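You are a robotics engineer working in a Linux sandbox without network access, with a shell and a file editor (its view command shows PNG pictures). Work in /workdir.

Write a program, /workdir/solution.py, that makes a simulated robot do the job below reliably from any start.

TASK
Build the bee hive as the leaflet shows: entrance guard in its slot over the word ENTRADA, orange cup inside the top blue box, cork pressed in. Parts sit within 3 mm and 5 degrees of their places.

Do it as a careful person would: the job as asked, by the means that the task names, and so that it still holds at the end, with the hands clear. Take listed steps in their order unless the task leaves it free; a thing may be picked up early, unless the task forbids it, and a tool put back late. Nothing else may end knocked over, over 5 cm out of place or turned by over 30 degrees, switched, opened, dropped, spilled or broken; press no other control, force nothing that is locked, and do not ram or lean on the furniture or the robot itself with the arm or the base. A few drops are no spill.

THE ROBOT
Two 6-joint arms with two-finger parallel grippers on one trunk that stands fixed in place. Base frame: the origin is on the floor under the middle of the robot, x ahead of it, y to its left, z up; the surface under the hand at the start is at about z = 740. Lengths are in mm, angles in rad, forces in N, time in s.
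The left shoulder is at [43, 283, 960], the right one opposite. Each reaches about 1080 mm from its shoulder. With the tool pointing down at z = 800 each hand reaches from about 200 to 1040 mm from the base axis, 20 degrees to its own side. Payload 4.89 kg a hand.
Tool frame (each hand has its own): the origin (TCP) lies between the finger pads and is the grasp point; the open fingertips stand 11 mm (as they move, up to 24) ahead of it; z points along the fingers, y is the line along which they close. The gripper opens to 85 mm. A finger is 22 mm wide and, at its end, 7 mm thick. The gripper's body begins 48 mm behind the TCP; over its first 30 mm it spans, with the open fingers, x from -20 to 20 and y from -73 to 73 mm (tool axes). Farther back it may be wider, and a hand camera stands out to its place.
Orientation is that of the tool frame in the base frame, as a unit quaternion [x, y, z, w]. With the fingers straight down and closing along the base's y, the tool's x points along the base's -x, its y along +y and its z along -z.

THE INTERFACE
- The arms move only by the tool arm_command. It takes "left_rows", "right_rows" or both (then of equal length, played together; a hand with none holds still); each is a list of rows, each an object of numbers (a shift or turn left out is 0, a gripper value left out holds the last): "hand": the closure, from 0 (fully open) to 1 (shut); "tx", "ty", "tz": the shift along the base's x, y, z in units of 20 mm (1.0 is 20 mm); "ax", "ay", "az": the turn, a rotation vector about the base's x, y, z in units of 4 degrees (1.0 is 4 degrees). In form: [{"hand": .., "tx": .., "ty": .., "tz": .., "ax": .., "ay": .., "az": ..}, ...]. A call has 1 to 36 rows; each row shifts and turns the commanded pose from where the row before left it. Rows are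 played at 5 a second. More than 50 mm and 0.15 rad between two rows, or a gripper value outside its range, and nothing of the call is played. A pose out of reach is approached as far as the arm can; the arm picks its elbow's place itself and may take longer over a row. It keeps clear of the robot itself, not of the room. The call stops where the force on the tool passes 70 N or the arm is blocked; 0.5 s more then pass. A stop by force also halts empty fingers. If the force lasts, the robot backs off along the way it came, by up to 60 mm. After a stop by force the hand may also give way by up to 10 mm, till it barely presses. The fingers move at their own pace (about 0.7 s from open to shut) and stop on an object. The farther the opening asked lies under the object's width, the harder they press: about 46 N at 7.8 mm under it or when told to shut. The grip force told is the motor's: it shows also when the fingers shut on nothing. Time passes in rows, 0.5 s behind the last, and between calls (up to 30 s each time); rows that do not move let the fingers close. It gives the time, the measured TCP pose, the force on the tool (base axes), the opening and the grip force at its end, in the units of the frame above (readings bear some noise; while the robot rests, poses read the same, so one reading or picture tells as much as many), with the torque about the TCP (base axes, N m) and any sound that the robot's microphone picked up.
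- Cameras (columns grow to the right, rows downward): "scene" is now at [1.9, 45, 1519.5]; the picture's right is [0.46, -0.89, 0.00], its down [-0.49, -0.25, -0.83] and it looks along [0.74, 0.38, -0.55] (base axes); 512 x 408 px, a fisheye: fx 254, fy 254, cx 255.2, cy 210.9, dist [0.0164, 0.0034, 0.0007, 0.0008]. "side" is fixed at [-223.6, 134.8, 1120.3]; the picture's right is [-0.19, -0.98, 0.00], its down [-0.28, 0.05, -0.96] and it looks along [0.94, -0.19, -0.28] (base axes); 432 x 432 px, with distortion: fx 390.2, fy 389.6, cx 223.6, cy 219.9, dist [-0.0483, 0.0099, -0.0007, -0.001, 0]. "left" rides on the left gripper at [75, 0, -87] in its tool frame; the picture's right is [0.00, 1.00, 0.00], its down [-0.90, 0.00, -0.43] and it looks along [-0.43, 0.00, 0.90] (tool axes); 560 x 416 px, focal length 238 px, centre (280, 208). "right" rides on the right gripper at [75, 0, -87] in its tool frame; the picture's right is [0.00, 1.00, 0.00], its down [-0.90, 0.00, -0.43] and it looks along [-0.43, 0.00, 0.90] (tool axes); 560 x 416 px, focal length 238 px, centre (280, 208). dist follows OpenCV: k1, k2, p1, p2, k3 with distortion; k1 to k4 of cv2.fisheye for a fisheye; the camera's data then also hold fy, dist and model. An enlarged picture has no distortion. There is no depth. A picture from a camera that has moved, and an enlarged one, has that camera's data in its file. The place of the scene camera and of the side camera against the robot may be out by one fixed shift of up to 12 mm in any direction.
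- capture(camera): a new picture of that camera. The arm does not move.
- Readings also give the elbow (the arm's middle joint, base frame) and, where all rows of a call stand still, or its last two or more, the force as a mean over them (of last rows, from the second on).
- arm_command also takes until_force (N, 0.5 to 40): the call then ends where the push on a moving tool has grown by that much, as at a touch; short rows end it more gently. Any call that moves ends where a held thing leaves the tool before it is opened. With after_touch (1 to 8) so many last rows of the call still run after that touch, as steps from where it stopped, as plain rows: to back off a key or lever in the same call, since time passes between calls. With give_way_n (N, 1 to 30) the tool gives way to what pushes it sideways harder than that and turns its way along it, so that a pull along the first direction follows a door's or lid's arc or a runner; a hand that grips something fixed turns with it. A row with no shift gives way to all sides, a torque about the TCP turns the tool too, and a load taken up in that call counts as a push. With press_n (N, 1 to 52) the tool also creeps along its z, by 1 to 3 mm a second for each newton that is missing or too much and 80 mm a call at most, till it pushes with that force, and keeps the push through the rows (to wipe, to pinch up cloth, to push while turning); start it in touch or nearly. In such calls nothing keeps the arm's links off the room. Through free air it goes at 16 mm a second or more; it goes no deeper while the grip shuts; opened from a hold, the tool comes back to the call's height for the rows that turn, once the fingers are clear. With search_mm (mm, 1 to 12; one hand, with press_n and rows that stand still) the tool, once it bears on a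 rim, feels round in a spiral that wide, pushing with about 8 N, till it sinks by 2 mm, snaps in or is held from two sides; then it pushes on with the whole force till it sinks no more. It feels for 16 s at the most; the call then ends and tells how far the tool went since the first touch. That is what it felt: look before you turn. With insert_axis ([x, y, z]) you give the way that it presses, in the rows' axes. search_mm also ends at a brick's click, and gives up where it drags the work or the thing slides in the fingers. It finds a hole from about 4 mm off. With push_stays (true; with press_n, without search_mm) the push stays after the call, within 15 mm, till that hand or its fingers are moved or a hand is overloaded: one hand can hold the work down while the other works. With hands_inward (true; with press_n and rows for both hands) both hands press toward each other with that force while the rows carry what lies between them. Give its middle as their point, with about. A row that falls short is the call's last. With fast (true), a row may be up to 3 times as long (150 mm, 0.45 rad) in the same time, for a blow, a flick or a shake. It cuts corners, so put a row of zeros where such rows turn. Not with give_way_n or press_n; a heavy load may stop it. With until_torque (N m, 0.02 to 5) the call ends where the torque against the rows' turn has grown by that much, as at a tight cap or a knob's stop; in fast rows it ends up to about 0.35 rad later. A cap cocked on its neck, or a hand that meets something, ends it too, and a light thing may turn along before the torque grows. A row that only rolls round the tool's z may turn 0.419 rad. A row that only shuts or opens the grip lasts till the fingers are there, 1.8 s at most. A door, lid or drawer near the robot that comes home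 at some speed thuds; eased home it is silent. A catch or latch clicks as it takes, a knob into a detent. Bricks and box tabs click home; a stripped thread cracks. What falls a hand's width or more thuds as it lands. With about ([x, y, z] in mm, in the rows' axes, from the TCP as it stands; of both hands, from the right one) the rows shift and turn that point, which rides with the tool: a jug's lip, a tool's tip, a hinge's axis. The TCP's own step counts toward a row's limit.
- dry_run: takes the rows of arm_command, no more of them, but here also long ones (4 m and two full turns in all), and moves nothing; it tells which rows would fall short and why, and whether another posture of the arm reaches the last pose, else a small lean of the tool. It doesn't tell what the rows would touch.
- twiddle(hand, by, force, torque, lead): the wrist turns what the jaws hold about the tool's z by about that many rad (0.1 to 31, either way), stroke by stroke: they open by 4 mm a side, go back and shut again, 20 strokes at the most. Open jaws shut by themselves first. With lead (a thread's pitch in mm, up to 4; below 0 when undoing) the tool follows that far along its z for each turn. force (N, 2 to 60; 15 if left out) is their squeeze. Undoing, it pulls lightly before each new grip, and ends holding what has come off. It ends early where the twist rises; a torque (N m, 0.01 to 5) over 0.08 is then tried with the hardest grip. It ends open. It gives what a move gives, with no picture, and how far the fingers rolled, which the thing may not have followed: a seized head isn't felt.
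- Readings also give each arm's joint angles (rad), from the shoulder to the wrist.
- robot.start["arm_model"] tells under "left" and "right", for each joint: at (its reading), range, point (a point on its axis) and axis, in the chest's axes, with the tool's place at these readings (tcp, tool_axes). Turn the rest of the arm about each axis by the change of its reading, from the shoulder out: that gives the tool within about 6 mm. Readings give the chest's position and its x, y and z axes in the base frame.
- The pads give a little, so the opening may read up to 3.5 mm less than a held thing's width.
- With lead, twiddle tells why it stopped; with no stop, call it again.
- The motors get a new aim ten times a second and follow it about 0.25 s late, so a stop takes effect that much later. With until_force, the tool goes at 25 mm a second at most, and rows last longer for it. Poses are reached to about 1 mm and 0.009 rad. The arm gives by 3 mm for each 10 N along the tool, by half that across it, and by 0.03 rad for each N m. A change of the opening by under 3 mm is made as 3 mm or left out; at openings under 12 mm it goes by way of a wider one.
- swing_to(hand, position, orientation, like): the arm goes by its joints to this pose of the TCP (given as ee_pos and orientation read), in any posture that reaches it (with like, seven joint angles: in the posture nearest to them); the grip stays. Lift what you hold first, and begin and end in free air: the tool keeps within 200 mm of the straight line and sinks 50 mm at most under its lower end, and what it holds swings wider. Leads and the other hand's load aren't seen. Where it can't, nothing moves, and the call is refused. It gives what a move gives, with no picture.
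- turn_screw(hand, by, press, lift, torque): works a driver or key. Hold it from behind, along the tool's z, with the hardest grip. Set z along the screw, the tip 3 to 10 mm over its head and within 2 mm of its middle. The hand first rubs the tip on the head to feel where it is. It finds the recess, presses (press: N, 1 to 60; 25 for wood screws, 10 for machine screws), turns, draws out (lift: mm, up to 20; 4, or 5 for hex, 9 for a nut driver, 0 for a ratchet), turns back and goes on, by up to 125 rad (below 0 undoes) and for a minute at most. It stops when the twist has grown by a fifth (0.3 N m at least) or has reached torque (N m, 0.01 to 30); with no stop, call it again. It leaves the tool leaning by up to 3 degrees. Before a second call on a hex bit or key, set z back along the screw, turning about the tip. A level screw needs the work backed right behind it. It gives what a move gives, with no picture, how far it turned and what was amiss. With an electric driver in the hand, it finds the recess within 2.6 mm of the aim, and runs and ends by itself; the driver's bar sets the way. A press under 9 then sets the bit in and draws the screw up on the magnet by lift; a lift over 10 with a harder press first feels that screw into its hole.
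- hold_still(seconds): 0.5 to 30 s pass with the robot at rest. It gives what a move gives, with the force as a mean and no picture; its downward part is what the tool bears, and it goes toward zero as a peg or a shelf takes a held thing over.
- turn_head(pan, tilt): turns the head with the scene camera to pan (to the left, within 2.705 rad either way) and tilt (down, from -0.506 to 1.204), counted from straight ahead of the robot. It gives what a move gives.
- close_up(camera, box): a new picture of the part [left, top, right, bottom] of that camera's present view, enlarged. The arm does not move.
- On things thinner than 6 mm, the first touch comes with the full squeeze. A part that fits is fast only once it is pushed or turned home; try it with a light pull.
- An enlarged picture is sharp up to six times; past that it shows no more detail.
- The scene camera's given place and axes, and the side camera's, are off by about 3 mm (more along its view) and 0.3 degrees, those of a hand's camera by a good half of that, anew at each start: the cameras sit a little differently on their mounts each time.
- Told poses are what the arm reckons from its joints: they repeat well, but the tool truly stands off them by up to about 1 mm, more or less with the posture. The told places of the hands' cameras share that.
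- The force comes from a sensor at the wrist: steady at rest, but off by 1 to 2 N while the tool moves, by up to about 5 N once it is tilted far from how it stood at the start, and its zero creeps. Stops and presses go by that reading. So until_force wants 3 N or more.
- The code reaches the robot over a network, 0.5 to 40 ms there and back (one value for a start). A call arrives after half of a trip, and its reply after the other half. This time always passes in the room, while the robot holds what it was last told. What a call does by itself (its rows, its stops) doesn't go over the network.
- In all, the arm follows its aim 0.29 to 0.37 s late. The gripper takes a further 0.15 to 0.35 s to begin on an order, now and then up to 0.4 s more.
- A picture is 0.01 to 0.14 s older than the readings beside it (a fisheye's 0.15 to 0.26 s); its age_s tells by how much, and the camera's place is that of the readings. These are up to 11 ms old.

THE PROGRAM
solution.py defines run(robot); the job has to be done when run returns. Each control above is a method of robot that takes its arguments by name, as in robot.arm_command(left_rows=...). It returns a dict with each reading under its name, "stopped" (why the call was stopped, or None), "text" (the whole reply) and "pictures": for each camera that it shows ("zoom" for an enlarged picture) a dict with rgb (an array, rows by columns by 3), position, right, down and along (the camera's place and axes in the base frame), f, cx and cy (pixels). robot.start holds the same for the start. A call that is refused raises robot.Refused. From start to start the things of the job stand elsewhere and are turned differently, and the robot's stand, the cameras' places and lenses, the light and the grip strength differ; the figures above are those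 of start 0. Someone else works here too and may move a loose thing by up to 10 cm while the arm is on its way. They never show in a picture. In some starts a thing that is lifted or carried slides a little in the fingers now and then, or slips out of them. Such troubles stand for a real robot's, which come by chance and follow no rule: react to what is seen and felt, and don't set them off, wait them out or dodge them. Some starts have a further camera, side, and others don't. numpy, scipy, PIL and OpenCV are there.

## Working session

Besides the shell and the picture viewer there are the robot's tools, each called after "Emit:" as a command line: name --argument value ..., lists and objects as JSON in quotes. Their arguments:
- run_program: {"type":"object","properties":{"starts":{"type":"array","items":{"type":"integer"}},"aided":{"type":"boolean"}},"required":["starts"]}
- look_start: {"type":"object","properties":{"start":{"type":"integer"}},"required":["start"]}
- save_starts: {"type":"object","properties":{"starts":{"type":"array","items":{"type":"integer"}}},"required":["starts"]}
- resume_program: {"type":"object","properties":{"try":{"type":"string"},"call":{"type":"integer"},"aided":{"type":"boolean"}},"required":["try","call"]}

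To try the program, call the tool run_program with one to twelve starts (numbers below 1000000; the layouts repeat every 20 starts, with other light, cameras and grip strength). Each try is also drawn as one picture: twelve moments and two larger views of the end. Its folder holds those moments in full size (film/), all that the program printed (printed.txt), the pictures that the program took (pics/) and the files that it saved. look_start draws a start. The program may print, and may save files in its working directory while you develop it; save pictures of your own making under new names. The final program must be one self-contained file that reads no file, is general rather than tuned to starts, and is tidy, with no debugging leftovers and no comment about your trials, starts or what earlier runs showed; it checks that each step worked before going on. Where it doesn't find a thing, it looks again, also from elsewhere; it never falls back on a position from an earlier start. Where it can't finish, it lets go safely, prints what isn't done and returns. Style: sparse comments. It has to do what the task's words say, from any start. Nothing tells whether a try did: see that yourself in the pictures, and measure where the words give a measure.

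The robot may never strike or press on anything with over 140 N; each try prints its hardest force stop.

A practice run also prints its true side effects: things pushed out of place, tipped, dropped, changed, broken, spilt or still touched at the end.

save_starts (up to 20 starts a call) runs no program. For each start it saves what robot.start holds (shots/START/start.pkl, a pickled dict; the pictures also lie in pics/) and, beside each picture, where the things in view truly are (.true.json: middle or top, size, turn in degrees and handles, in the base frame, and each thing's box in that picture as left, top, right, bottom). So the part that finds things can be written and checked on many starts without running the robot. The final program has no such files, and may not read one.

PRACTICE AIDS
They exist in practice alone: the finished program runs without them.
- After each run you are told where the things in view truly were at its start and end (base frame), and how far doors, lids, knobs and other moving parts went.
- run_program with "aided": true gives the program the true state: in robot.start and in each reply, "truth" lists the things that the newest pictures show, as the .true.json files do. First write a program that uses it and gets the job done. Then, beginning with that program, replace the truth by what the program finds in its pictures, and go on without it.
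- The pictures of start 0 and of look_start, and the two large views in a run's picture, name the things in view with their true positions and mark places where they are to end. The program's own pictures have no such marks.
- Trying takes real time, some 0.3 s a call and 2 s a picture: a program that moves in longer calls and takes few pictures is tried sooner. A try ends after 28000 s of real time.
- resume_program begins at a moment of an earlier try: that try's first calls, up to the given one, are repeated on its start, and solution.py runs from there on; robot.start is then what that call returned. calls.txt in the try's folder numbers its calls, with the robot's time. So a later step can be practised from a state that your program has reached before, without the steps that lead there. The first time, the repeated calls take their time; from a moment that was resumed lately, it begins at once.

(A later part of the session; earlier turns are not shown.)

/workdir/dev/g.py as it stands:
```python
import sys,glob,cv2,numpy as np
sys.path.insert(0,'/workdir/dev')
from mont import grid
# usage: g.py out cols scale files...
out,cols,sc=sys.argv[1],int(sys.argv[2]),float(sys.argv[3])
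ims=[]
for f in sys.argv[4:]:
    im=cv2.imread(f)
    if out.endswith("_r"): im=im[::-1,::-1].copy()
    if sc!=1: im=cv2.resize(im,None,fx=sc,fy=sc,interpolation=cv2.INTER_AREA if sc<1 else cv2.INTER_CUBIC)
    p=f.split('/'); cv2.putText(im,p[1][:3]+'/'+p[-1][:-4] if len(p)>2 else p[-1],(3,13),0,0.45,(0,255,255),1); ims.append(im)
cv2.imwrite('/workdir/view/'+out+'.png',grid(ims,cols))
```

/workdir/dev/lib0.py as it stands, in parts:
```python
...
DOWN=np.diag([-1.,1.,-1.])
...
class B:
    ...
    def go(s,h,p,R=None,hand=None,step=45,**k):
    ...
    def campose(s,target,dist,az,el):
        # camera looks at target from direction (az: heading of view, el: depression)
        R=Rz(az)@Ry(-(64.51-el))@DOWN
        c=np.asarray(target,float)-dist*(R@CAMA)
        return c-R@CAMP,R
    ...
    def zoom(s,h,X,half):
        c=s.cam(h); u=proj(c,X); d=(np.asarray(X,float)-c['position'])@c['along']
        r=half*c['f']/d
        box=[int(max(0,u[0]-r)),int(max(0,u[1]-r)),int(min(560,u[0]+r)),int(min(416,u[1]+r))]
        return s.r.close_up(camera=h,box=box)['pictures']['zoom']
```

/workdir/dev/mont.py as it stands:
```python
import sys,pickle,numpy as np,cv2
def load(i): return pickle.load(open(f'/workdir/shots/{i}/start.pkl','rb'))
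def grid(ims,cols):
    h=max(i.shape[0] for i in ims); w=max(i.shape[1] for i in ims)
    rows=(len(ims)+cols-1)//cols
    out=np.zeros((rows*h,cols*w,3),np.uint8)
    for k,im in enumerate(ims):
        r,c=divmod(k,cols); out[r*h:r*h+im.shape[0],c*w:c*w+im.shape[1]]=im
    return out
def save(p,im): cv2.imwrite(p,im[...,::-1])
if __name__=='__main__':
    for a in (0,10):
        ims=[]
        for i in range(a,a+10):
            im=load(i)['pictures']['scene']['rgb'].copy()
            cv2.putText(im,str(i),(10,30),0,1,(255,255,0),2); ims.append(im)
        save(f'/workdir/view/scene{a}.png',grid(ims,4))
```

View /workdir/view/a_r.png

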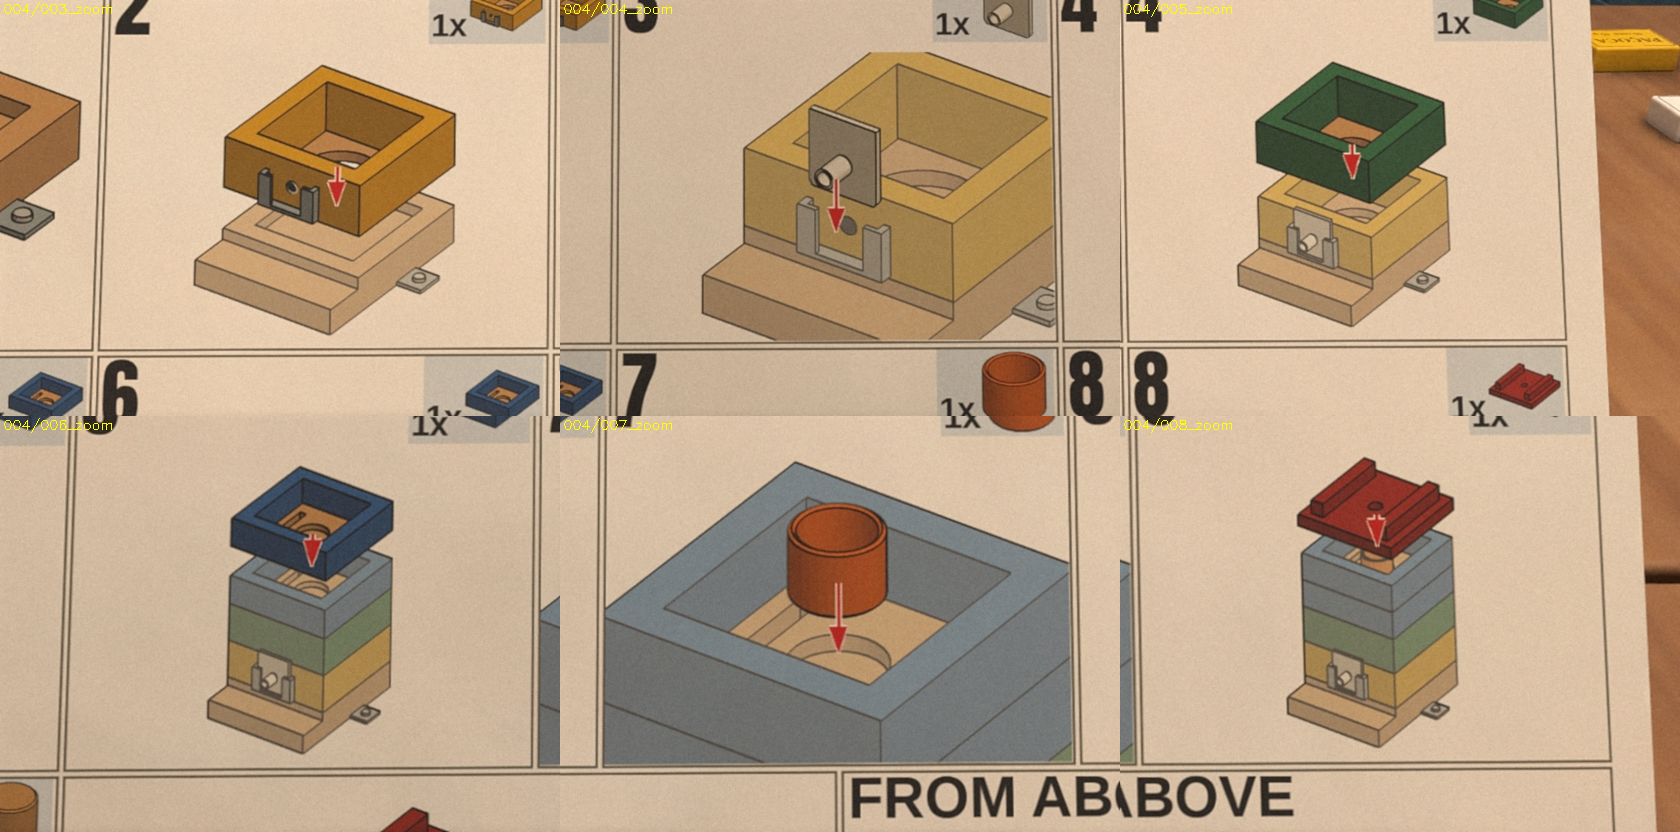

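View /workdir/view/b_r.png

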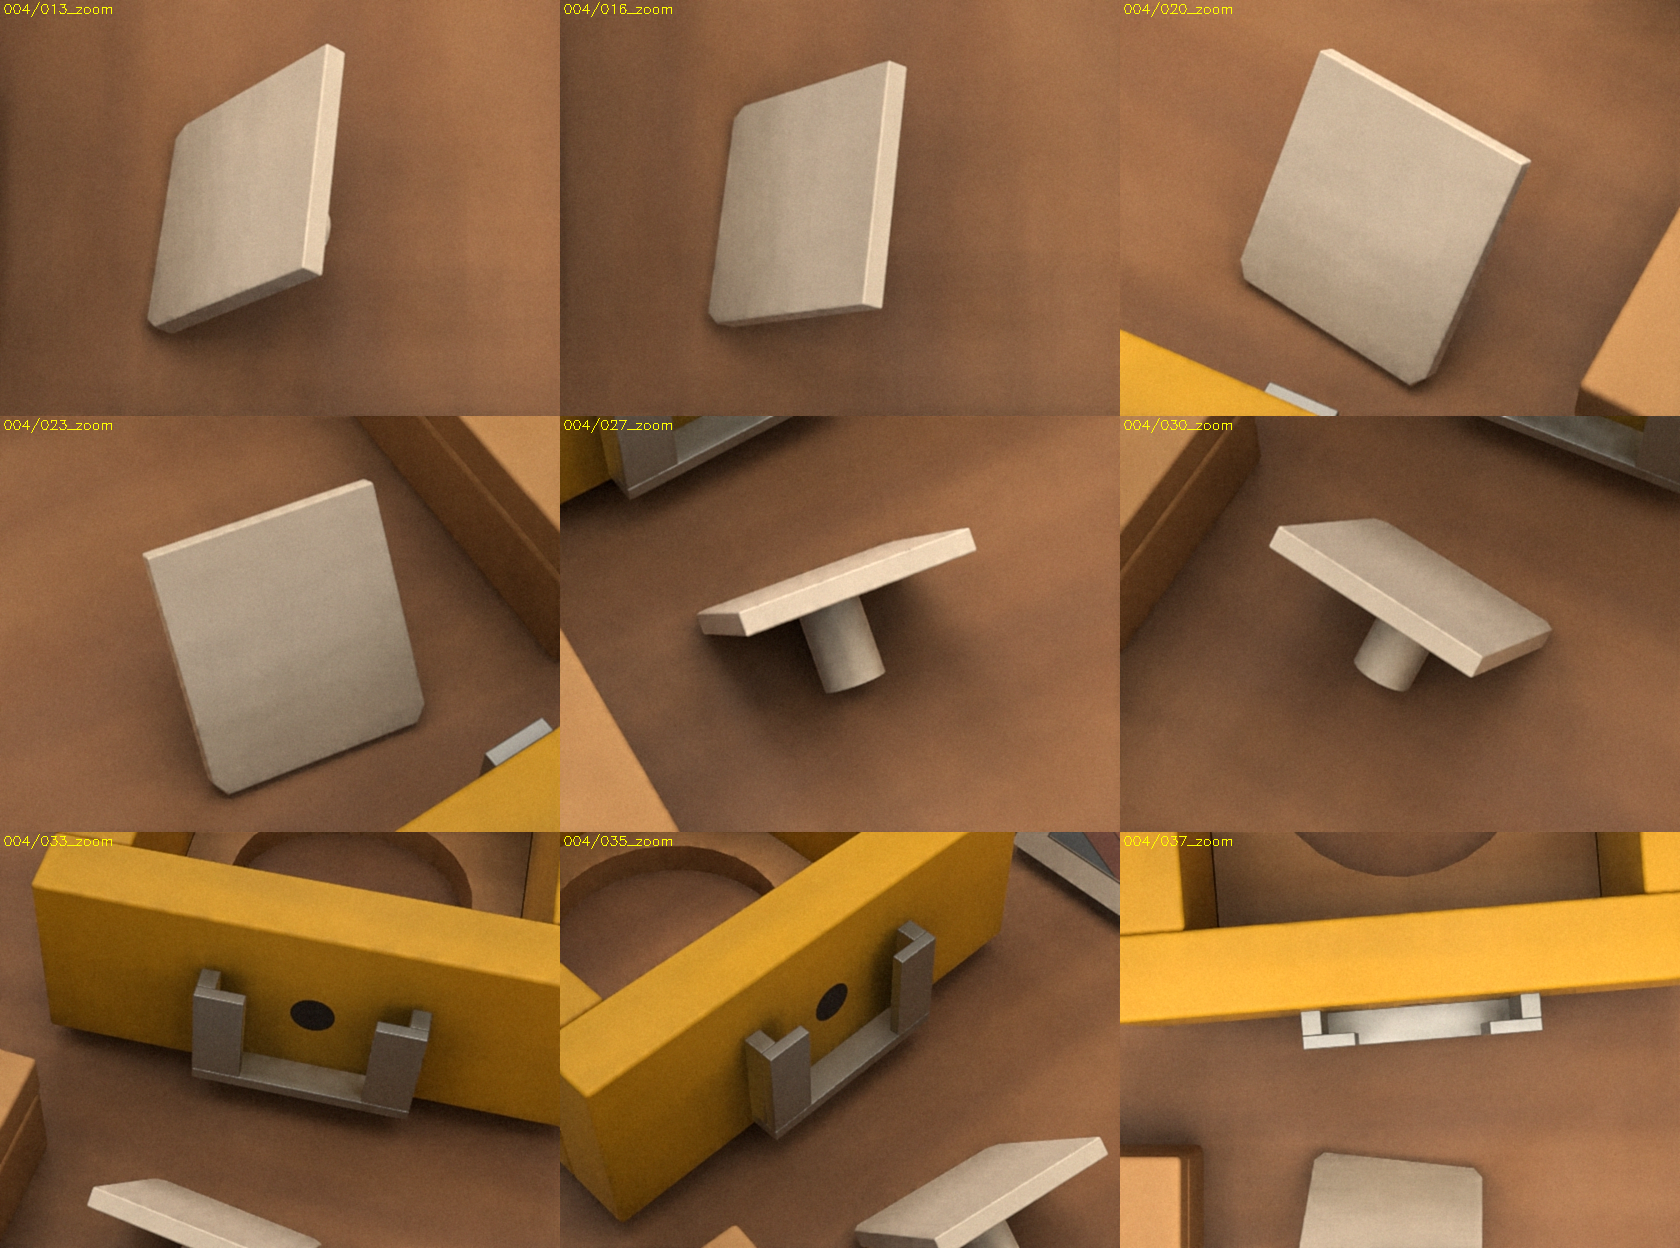

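```bash
cd /workdir; cat dev/lib0.py > solution.py; cat >> solution.py <<'E'
def run(robot):
    b=B(robot)
    def look(h,X,half,views,dist=250):
        for az,el in views:
            p,R=b.campose(X,dist,az,el)
            b.go(h,p,R)
            b.zoom(h,X,half)
    look('left',[725,20,765],100,((0,64.5),(0,40),(-60,40),(-120,45),(60,40)),280)
    look('left',[583,67,754],26,((0,64.5),(0,25),(-50,25)),260)
    look('left',[632,381,753],30,((0,64.5),(0,30),(0,90)),250)
    look('left',[785,305,750],65,((0,64.5),(0,35),(-60,45)),260)
    look('left',[644,202,761],85,((0,90),(0,55),(0,25),(-70,50)),280)
    look('left',[843,162,766],85,((0,64.5),(-50,50),(60,45)),280)
    b.go('left',[500,400,1050],DOWN)
    look('right',[667,-310,760],85,((0,90),(0,55),(0,22),(70,35)),280)
    look('right',[820,-124,766],85,((0,64.5),(40,45)),280)
E
```

```text
(no output)
```

Emit:
run_program --starts '[11]'

```text
start 11: the program ran to its end; ended at 63 s after 55 calls; force stops 0; side effects: none; picture: runs/005_start11/film.png
truly, at the start (base frame, mm): entrance guard middle [841.0, 47.0, 753.0], turned -6.0 degrees; brood box middle [843.0, 162.0, 766.0], turned 5.0 degrees; upper brood box middle [820.0, -124.0, 766.0], turned -146.0 degrees; honey super middle [644.0, 202.0, 761.0], turned -92.0 degrees; honey super middle [618.0, -123.0, 761.0], turned -132.0 degrees; feeder cup middle [632.0, 381.0, 753.0], turned -35.0 degrees; hive lid middle [667.0, -310.0, 760.0], turned -87.0 degrees; vent cork middle [583.0, 67.0, 754.0], turned -97.0 degrees; feeder bottle middle [780.0, -595.0, 822.0], turned 180.0 degrees; parts block middle [785.0, 305.0, 748.0], turned -90.0 degrees; perch ring middle [655.0, -730.0, 747.0], turned -90.0 degrees
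truly, at the end (base frame, mm): entrance guard middle [841.0, 47.0, 753.0], turned -6.0 degrees; brood box middle [843.0, 162.0, 766.0], turned 5.0 degrees; upper brood box middle [820.0, -124.0, 766.0], turned -146.0 degrees; honey super middle [644.0, 202.0, 761.0], turned -92.0 degrees; honey super middle [618.0, -123.0, 761.0], turned -132.0 degrees; feeder cup middle [632.0, 381.0, 753.0], turned -35.0 degrees; hive lid middle [667.0, -310.0, 760.0], turned -87.0 degrees; vent cork middle [583.0, 67.0, 754.0], turned -97.0 degrees; leaflet middle [1038.0, -75.0, 873.0], turned -89.0 degrees; feeder bottle middle [780.0, -595.0, 822.0], turned 180.0 degrees; parts block middle [785.0, 305.0, 748.0], turned -90.0 degrees
```

```bash
cd /workdir; f=(runs/005_start11/pics/0*_zoom.png); python3 dev/g.py a_r 4 0.9 ${f[@]:0:12}; python3 dev/g.py b_r 4 0.9 ${f[@]:14}
```

```text
(no output)
```

View /workdir/view/a_r.png

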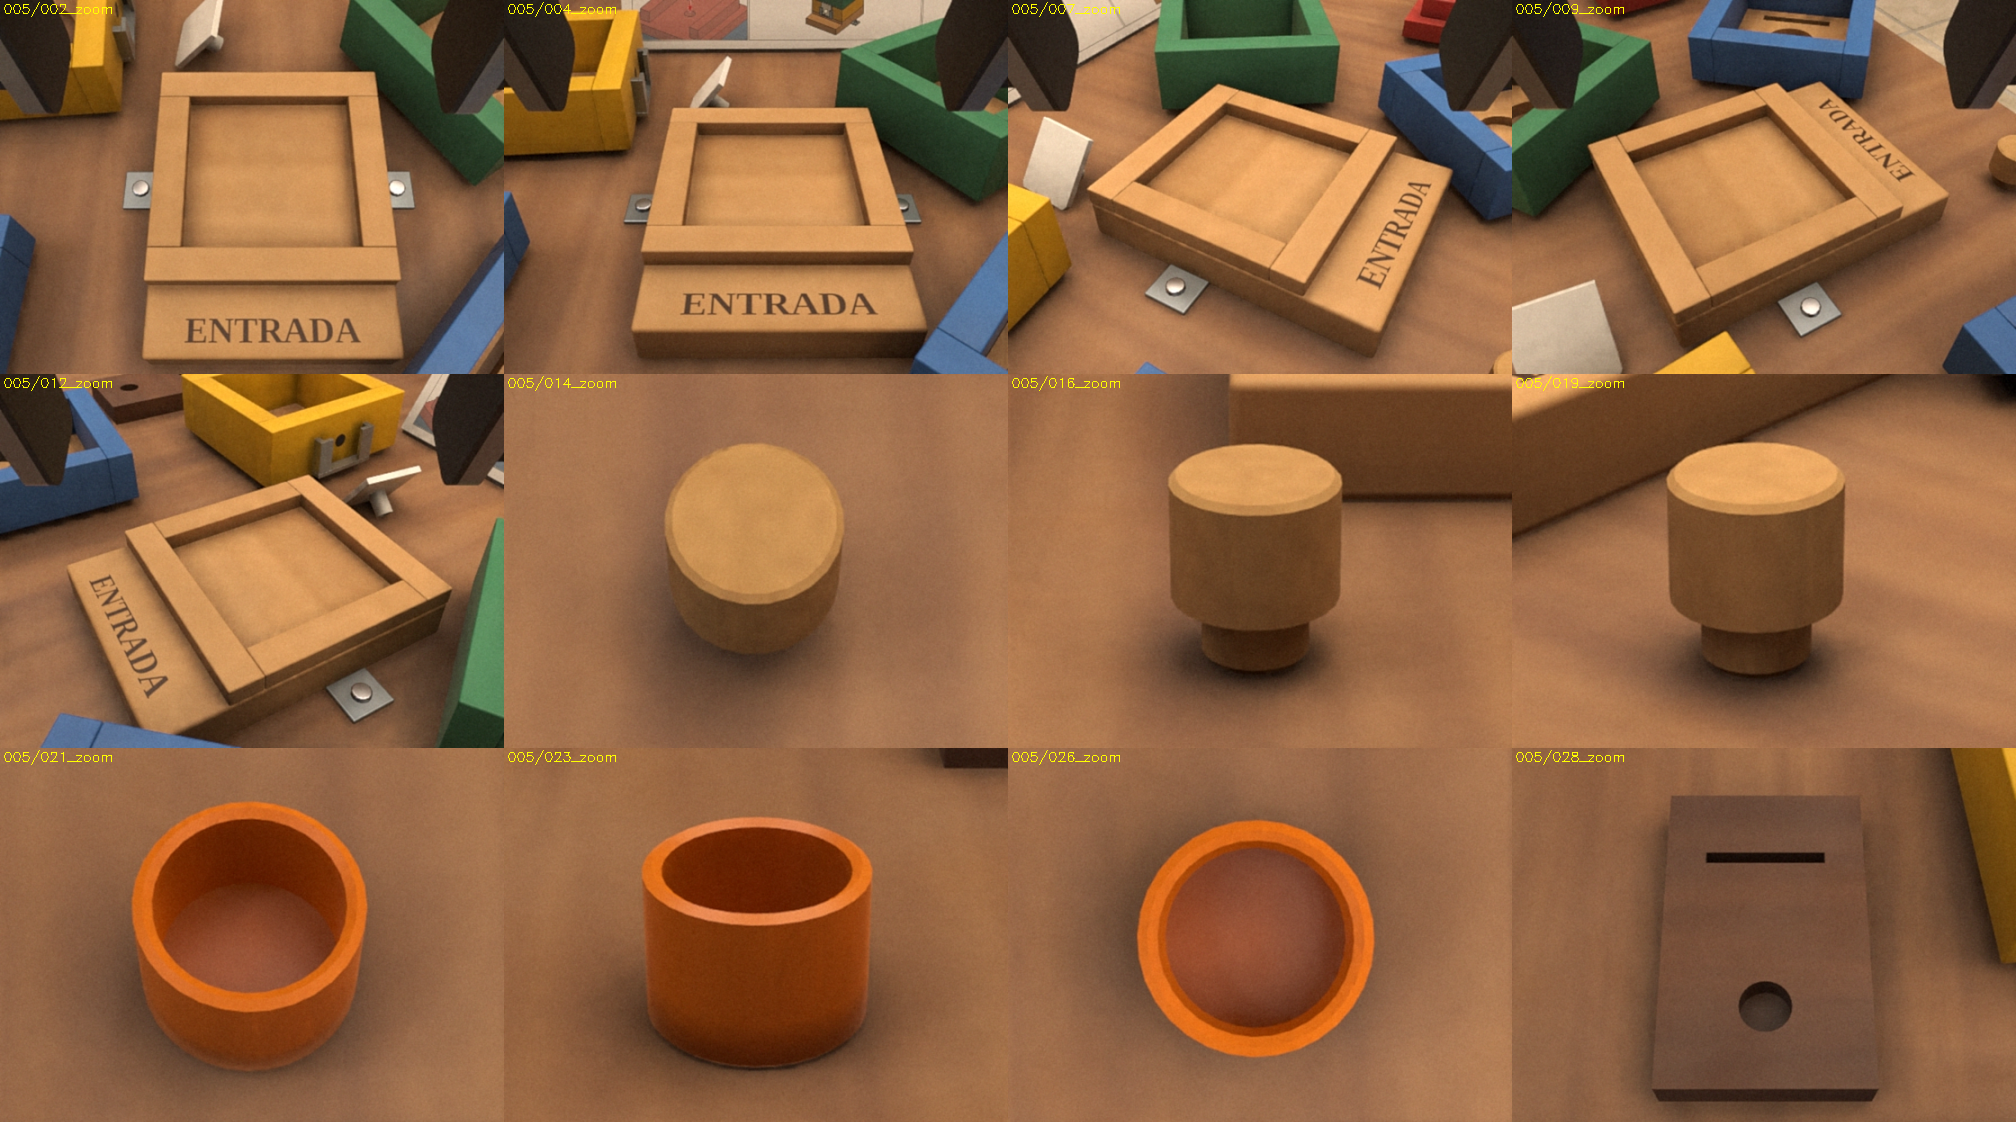

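View /workdir/view/b_r.png

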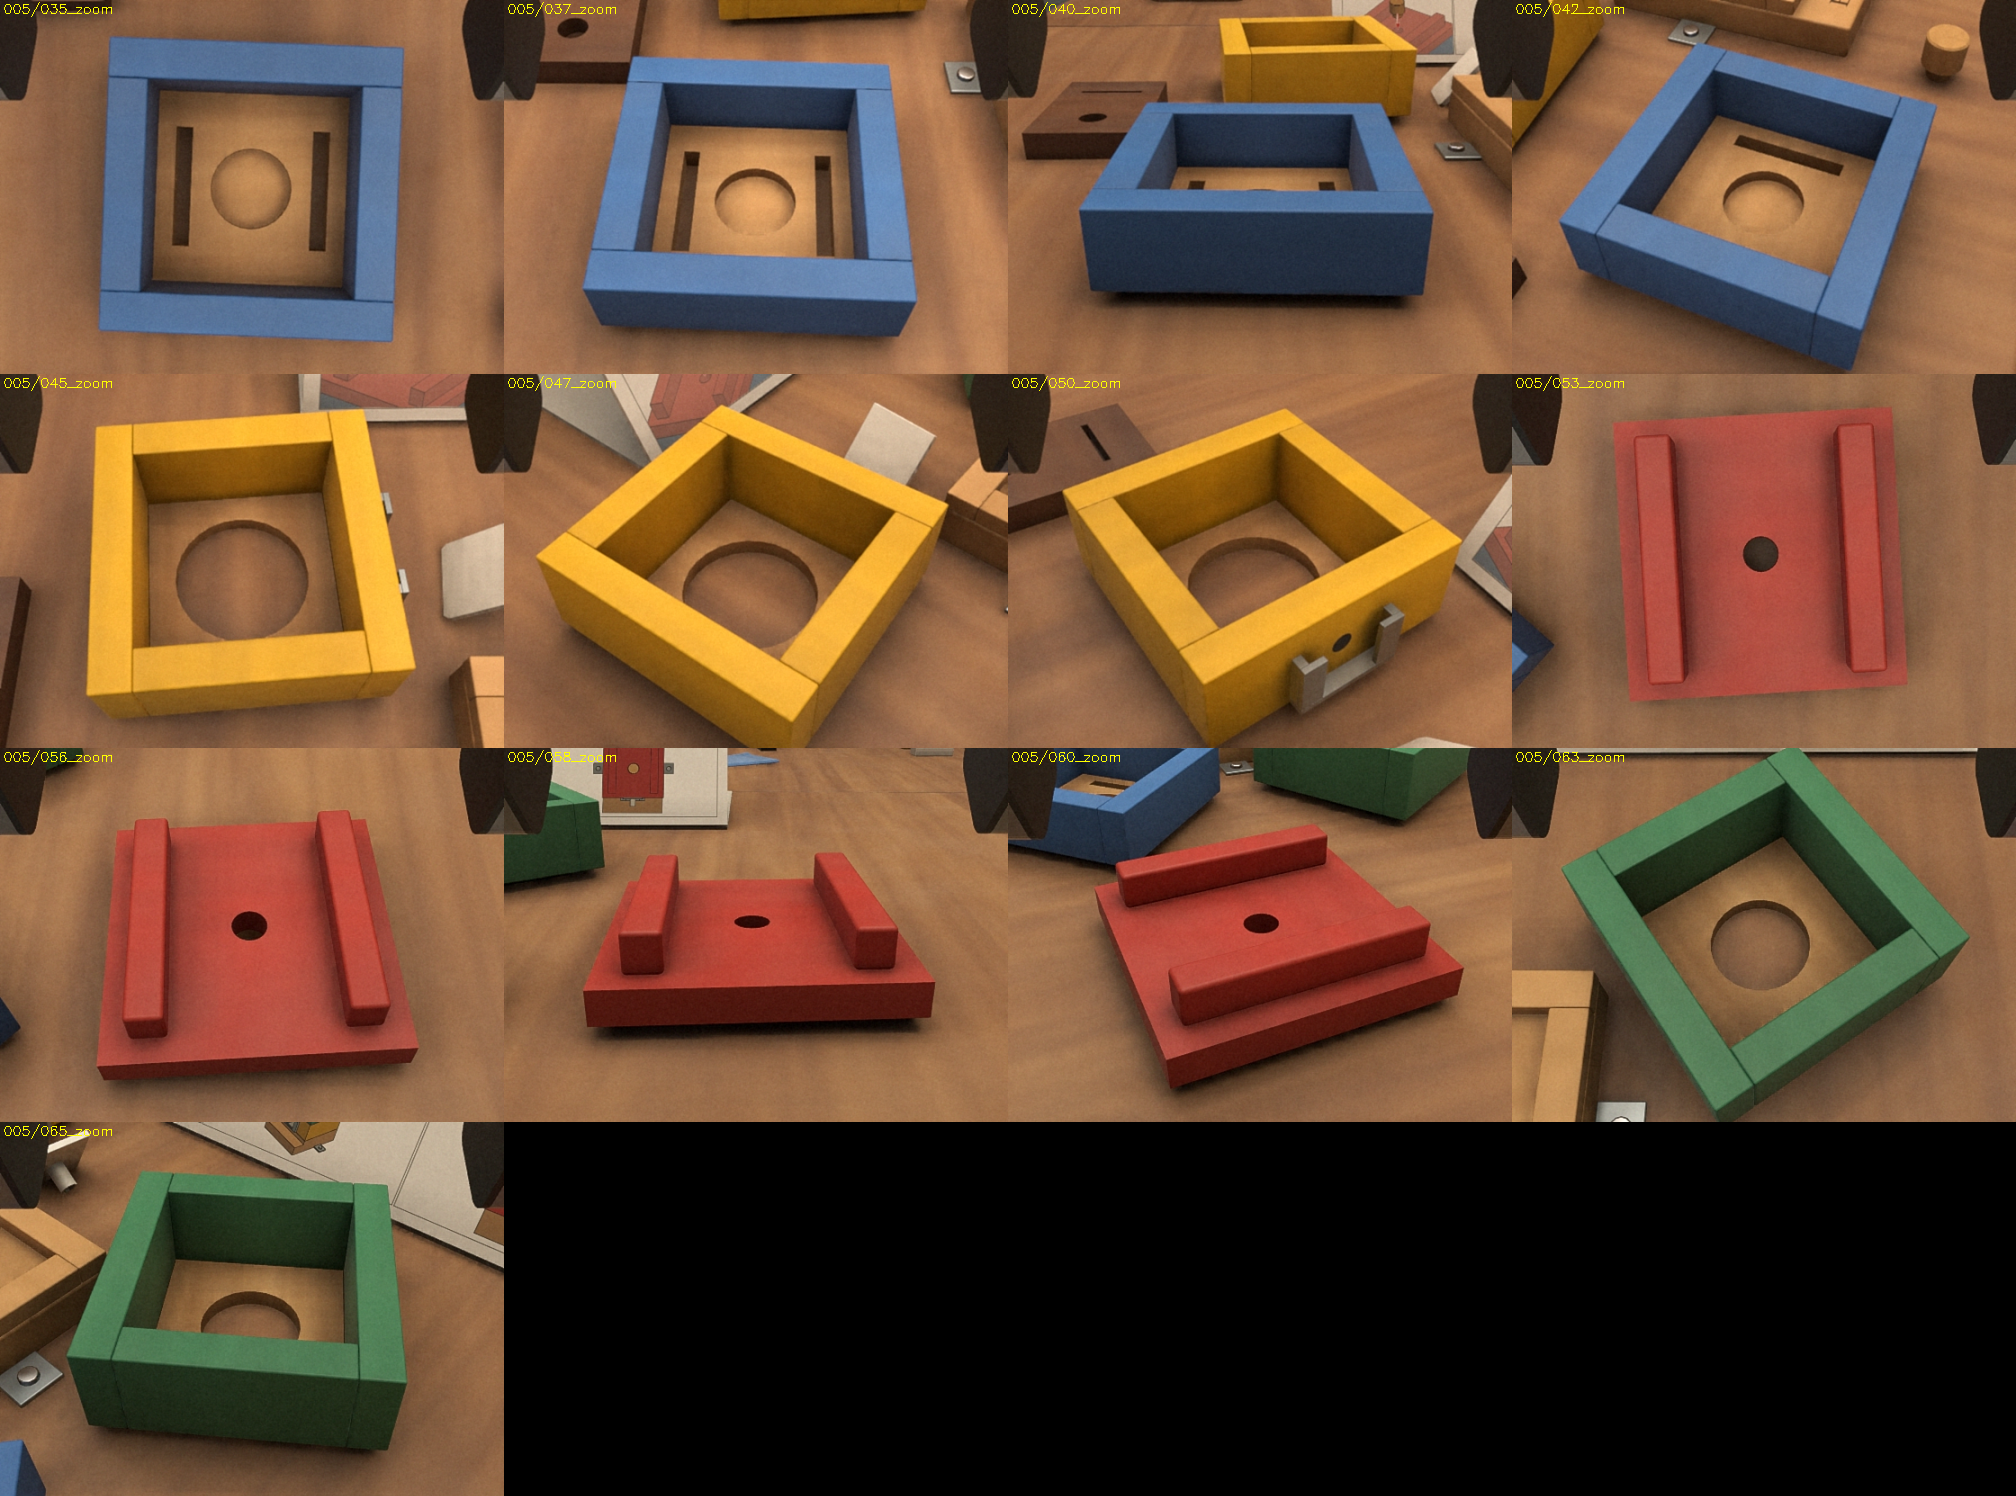

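```bash
cd /workdir; cat > dev/tri.py <<'E'
import sys,json,glob,cv2,numpy as np
sys.path.insert(0,'/workdir/dev')
from mont import grid
def loadpic(f):
    p=json.load(open(f[:-4]+'.json'))
    for k in ('position','right','down','along'): p[k]=np.array(p[k],float)
    p['rgb']=cv2.imread(f)[...,::-1].copy(); p['file']=f
    return p
def ray(p,u,v):
    d=p['along']+p['right']*(u-p['cx'])/p['f']+p['down']*(v-p['cy'])/p['f']; return d/np.linalg.norm(d)
def tri(obs):
    A=np.zeros((3,3));b=np.zeros(3)
    for p,u,v in obs:
        d=ray(p,u,v);M=np.eye(3)-np.outer(d,d);A+=M;b+=M@p['position']
    return np.linalg.solve(A,b)
if __name__=='__main__':
    P=lambda n:loadpic(f'runs/005_start11/pics/{n:03d}_zoom.png')
    def o(n,x,y,c,r): return (P(n),559-(x/0.9-560*c),415-(y/0.9-416*r))
    print(json.load(open('runs/005_start11/pics/002_zoom.json')))
    for name,obs in dict(
      rim_back_left=[o(2,162,72,0,0),o(4,673,108,1,0),o(7,1088,188,2,0)],
      rim_back_right=[o(2,375,72,0,0),o(4,870,108,1,0),o(7,1219,84,2,0)],
      rim_front_left=[o(2,144,280,0,0),o(4,641,252,1,0),o(7,1304,283,2,0)],
      rim_front_right=[o(2,401,280,0,0),o(4,913,251,1,0),o(7,1396,134,2,0)],
      in_back_left=[o(2,190,97,0,0),o(4,697,123,1,0),o(7,1133,182,2,0)],
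      board_front_left=[o(2,143,359,0,0),o(4,632,331,1,0),o(7,1381,331,2,0)],
      board_front_right=[o(2,403,359,0,0),o(4,927,330,1,0),o(7,1453,168,2,0)],
      board_bot=[o(4,637,358,1,0),o(7,1374,357,2,0)],
      screwL=[o(2,141,187,0,0),o(4,644,205,1,0),o(7,1175,286,2,0)],
      tab1=[o(2,123,209,0,0),o(7,1178,312,2,0)],
      tab2=[o(2,127,172,0,0),o(7,1145,293,2,0)],
      E=[o(2,185,343,0,0),o(4,681,315,1,0)],E2=[o(2,186,318,0,0),o(4,684,293,1,0)],A=[o(2,361,343,0,0),o(4,878,315,1,0)],
      ).items(): print(name,tri(obs).round(1))
    P=lambda n:loadpic(f'runs/004_start11/pics/{n:03d}_zoom.png')
    def o(n,x,y,c,r): return (P(n),559-(x-560*c),415-(y-416*r))
    for name,obs in dict(
      railTL=[o(33,193,988,0,2),o(35,772,1060,1,2),o(37,1304,1048,2,2)],
      railTLin=[o(33,245,996,0,2),o(35,809,1038,1,2),o(37,1358,1044,2,2)],
      railTLwall=[o(33,202,968,0,2),o(35,746,1041,1,2),o(37,1301,1013,2,2)],
      railTR=[o(33,425,1037,0,2),o(35,935,937,1,2),o(37,1542,1029,2,2)],
      railBL=[o(33,193,1075,0,2),o(35,778,1138,1,2)],
      hole=[o(33,312,1015,0,2),o(35,831,1002,1,2)],
      topcorner=[o(33,34,885,0,2),o(35,583,1098,1,2)],
      botcorner=[o(33,52,1023,0,2),o(35,624,1220,1,2)],
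      g_top_front_far=[o(13,345,53,0,0),o(16,906,67,1,0),o(27,976,549,1,1)],
      g_top_back_far=[o(13,328,44,0,0),o(16,889,61,1,0),o(27,969,528,1,1)],
      g_top_front_near=[o(13,321,274,0,0),o(16,882,308,1,0),o(27,747,636,1,1)],
      g_top_back_near=[o(13,303,267,0,0),o(16,863,303,1,0),o(27,742,611,1,1)],
      ).items(): print(name,tri(obs).round(1))
E
python3 dev/tri.py
```

```text
{'position': [604.5, 20.0, 1017.0], 'right': [0.0001, 1.0, 0.0019], 'down': [0.9035, -0.0009, 0.4287], 'along': [0.4287, 0.0016, -0.9035], 'f': 581.6, 'cx': 282.4, 'cy': 208.0, 'age_s': 0.036}
rim_back_left [796.4  71.2 769.1]
rim_back_right [796.9 -53.9 768.3]
rim_front_left [672.6  71.3 768.7]
rim_front_right [672.5 -52.5 770.2]
in_back_left [780.3  54.6 767.7]
board_front_left [637.1  70.6 758.9]
board_front_right [637.2 -51.8 760. ]
board_bot [637.   71.1 739.6]
screwL [735.2  83.5 741. ]
tab1 [724.5  93.8 737.7]
tab2 [746.3  93.2 738.9]
E [643.7  50.7 761.4]
E2 [655.5  50.8 761.2]
A [643.7 -32.4 761.4]
railTL [823.8  93.7 776.3]
railTLin [834.5  94.9 775.3]
railTLwall [823.2 101.2 775.3]
railTR [873.2  97.9 775.7]
railBL [824.1  94.3 746.8]
hole [848.1 104.4 766.1]
topcorner [785.9 101.3 787.5]
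botcorner [786.6  99.7 745. ]
g_top_front_far [859.6  35.9 771.7]
g_top_back_far [859.9  38.7 773.8]
g_top_front_near [819.9  40.  771.5]
g_top_back_near [820.4  43.  773.8]
```

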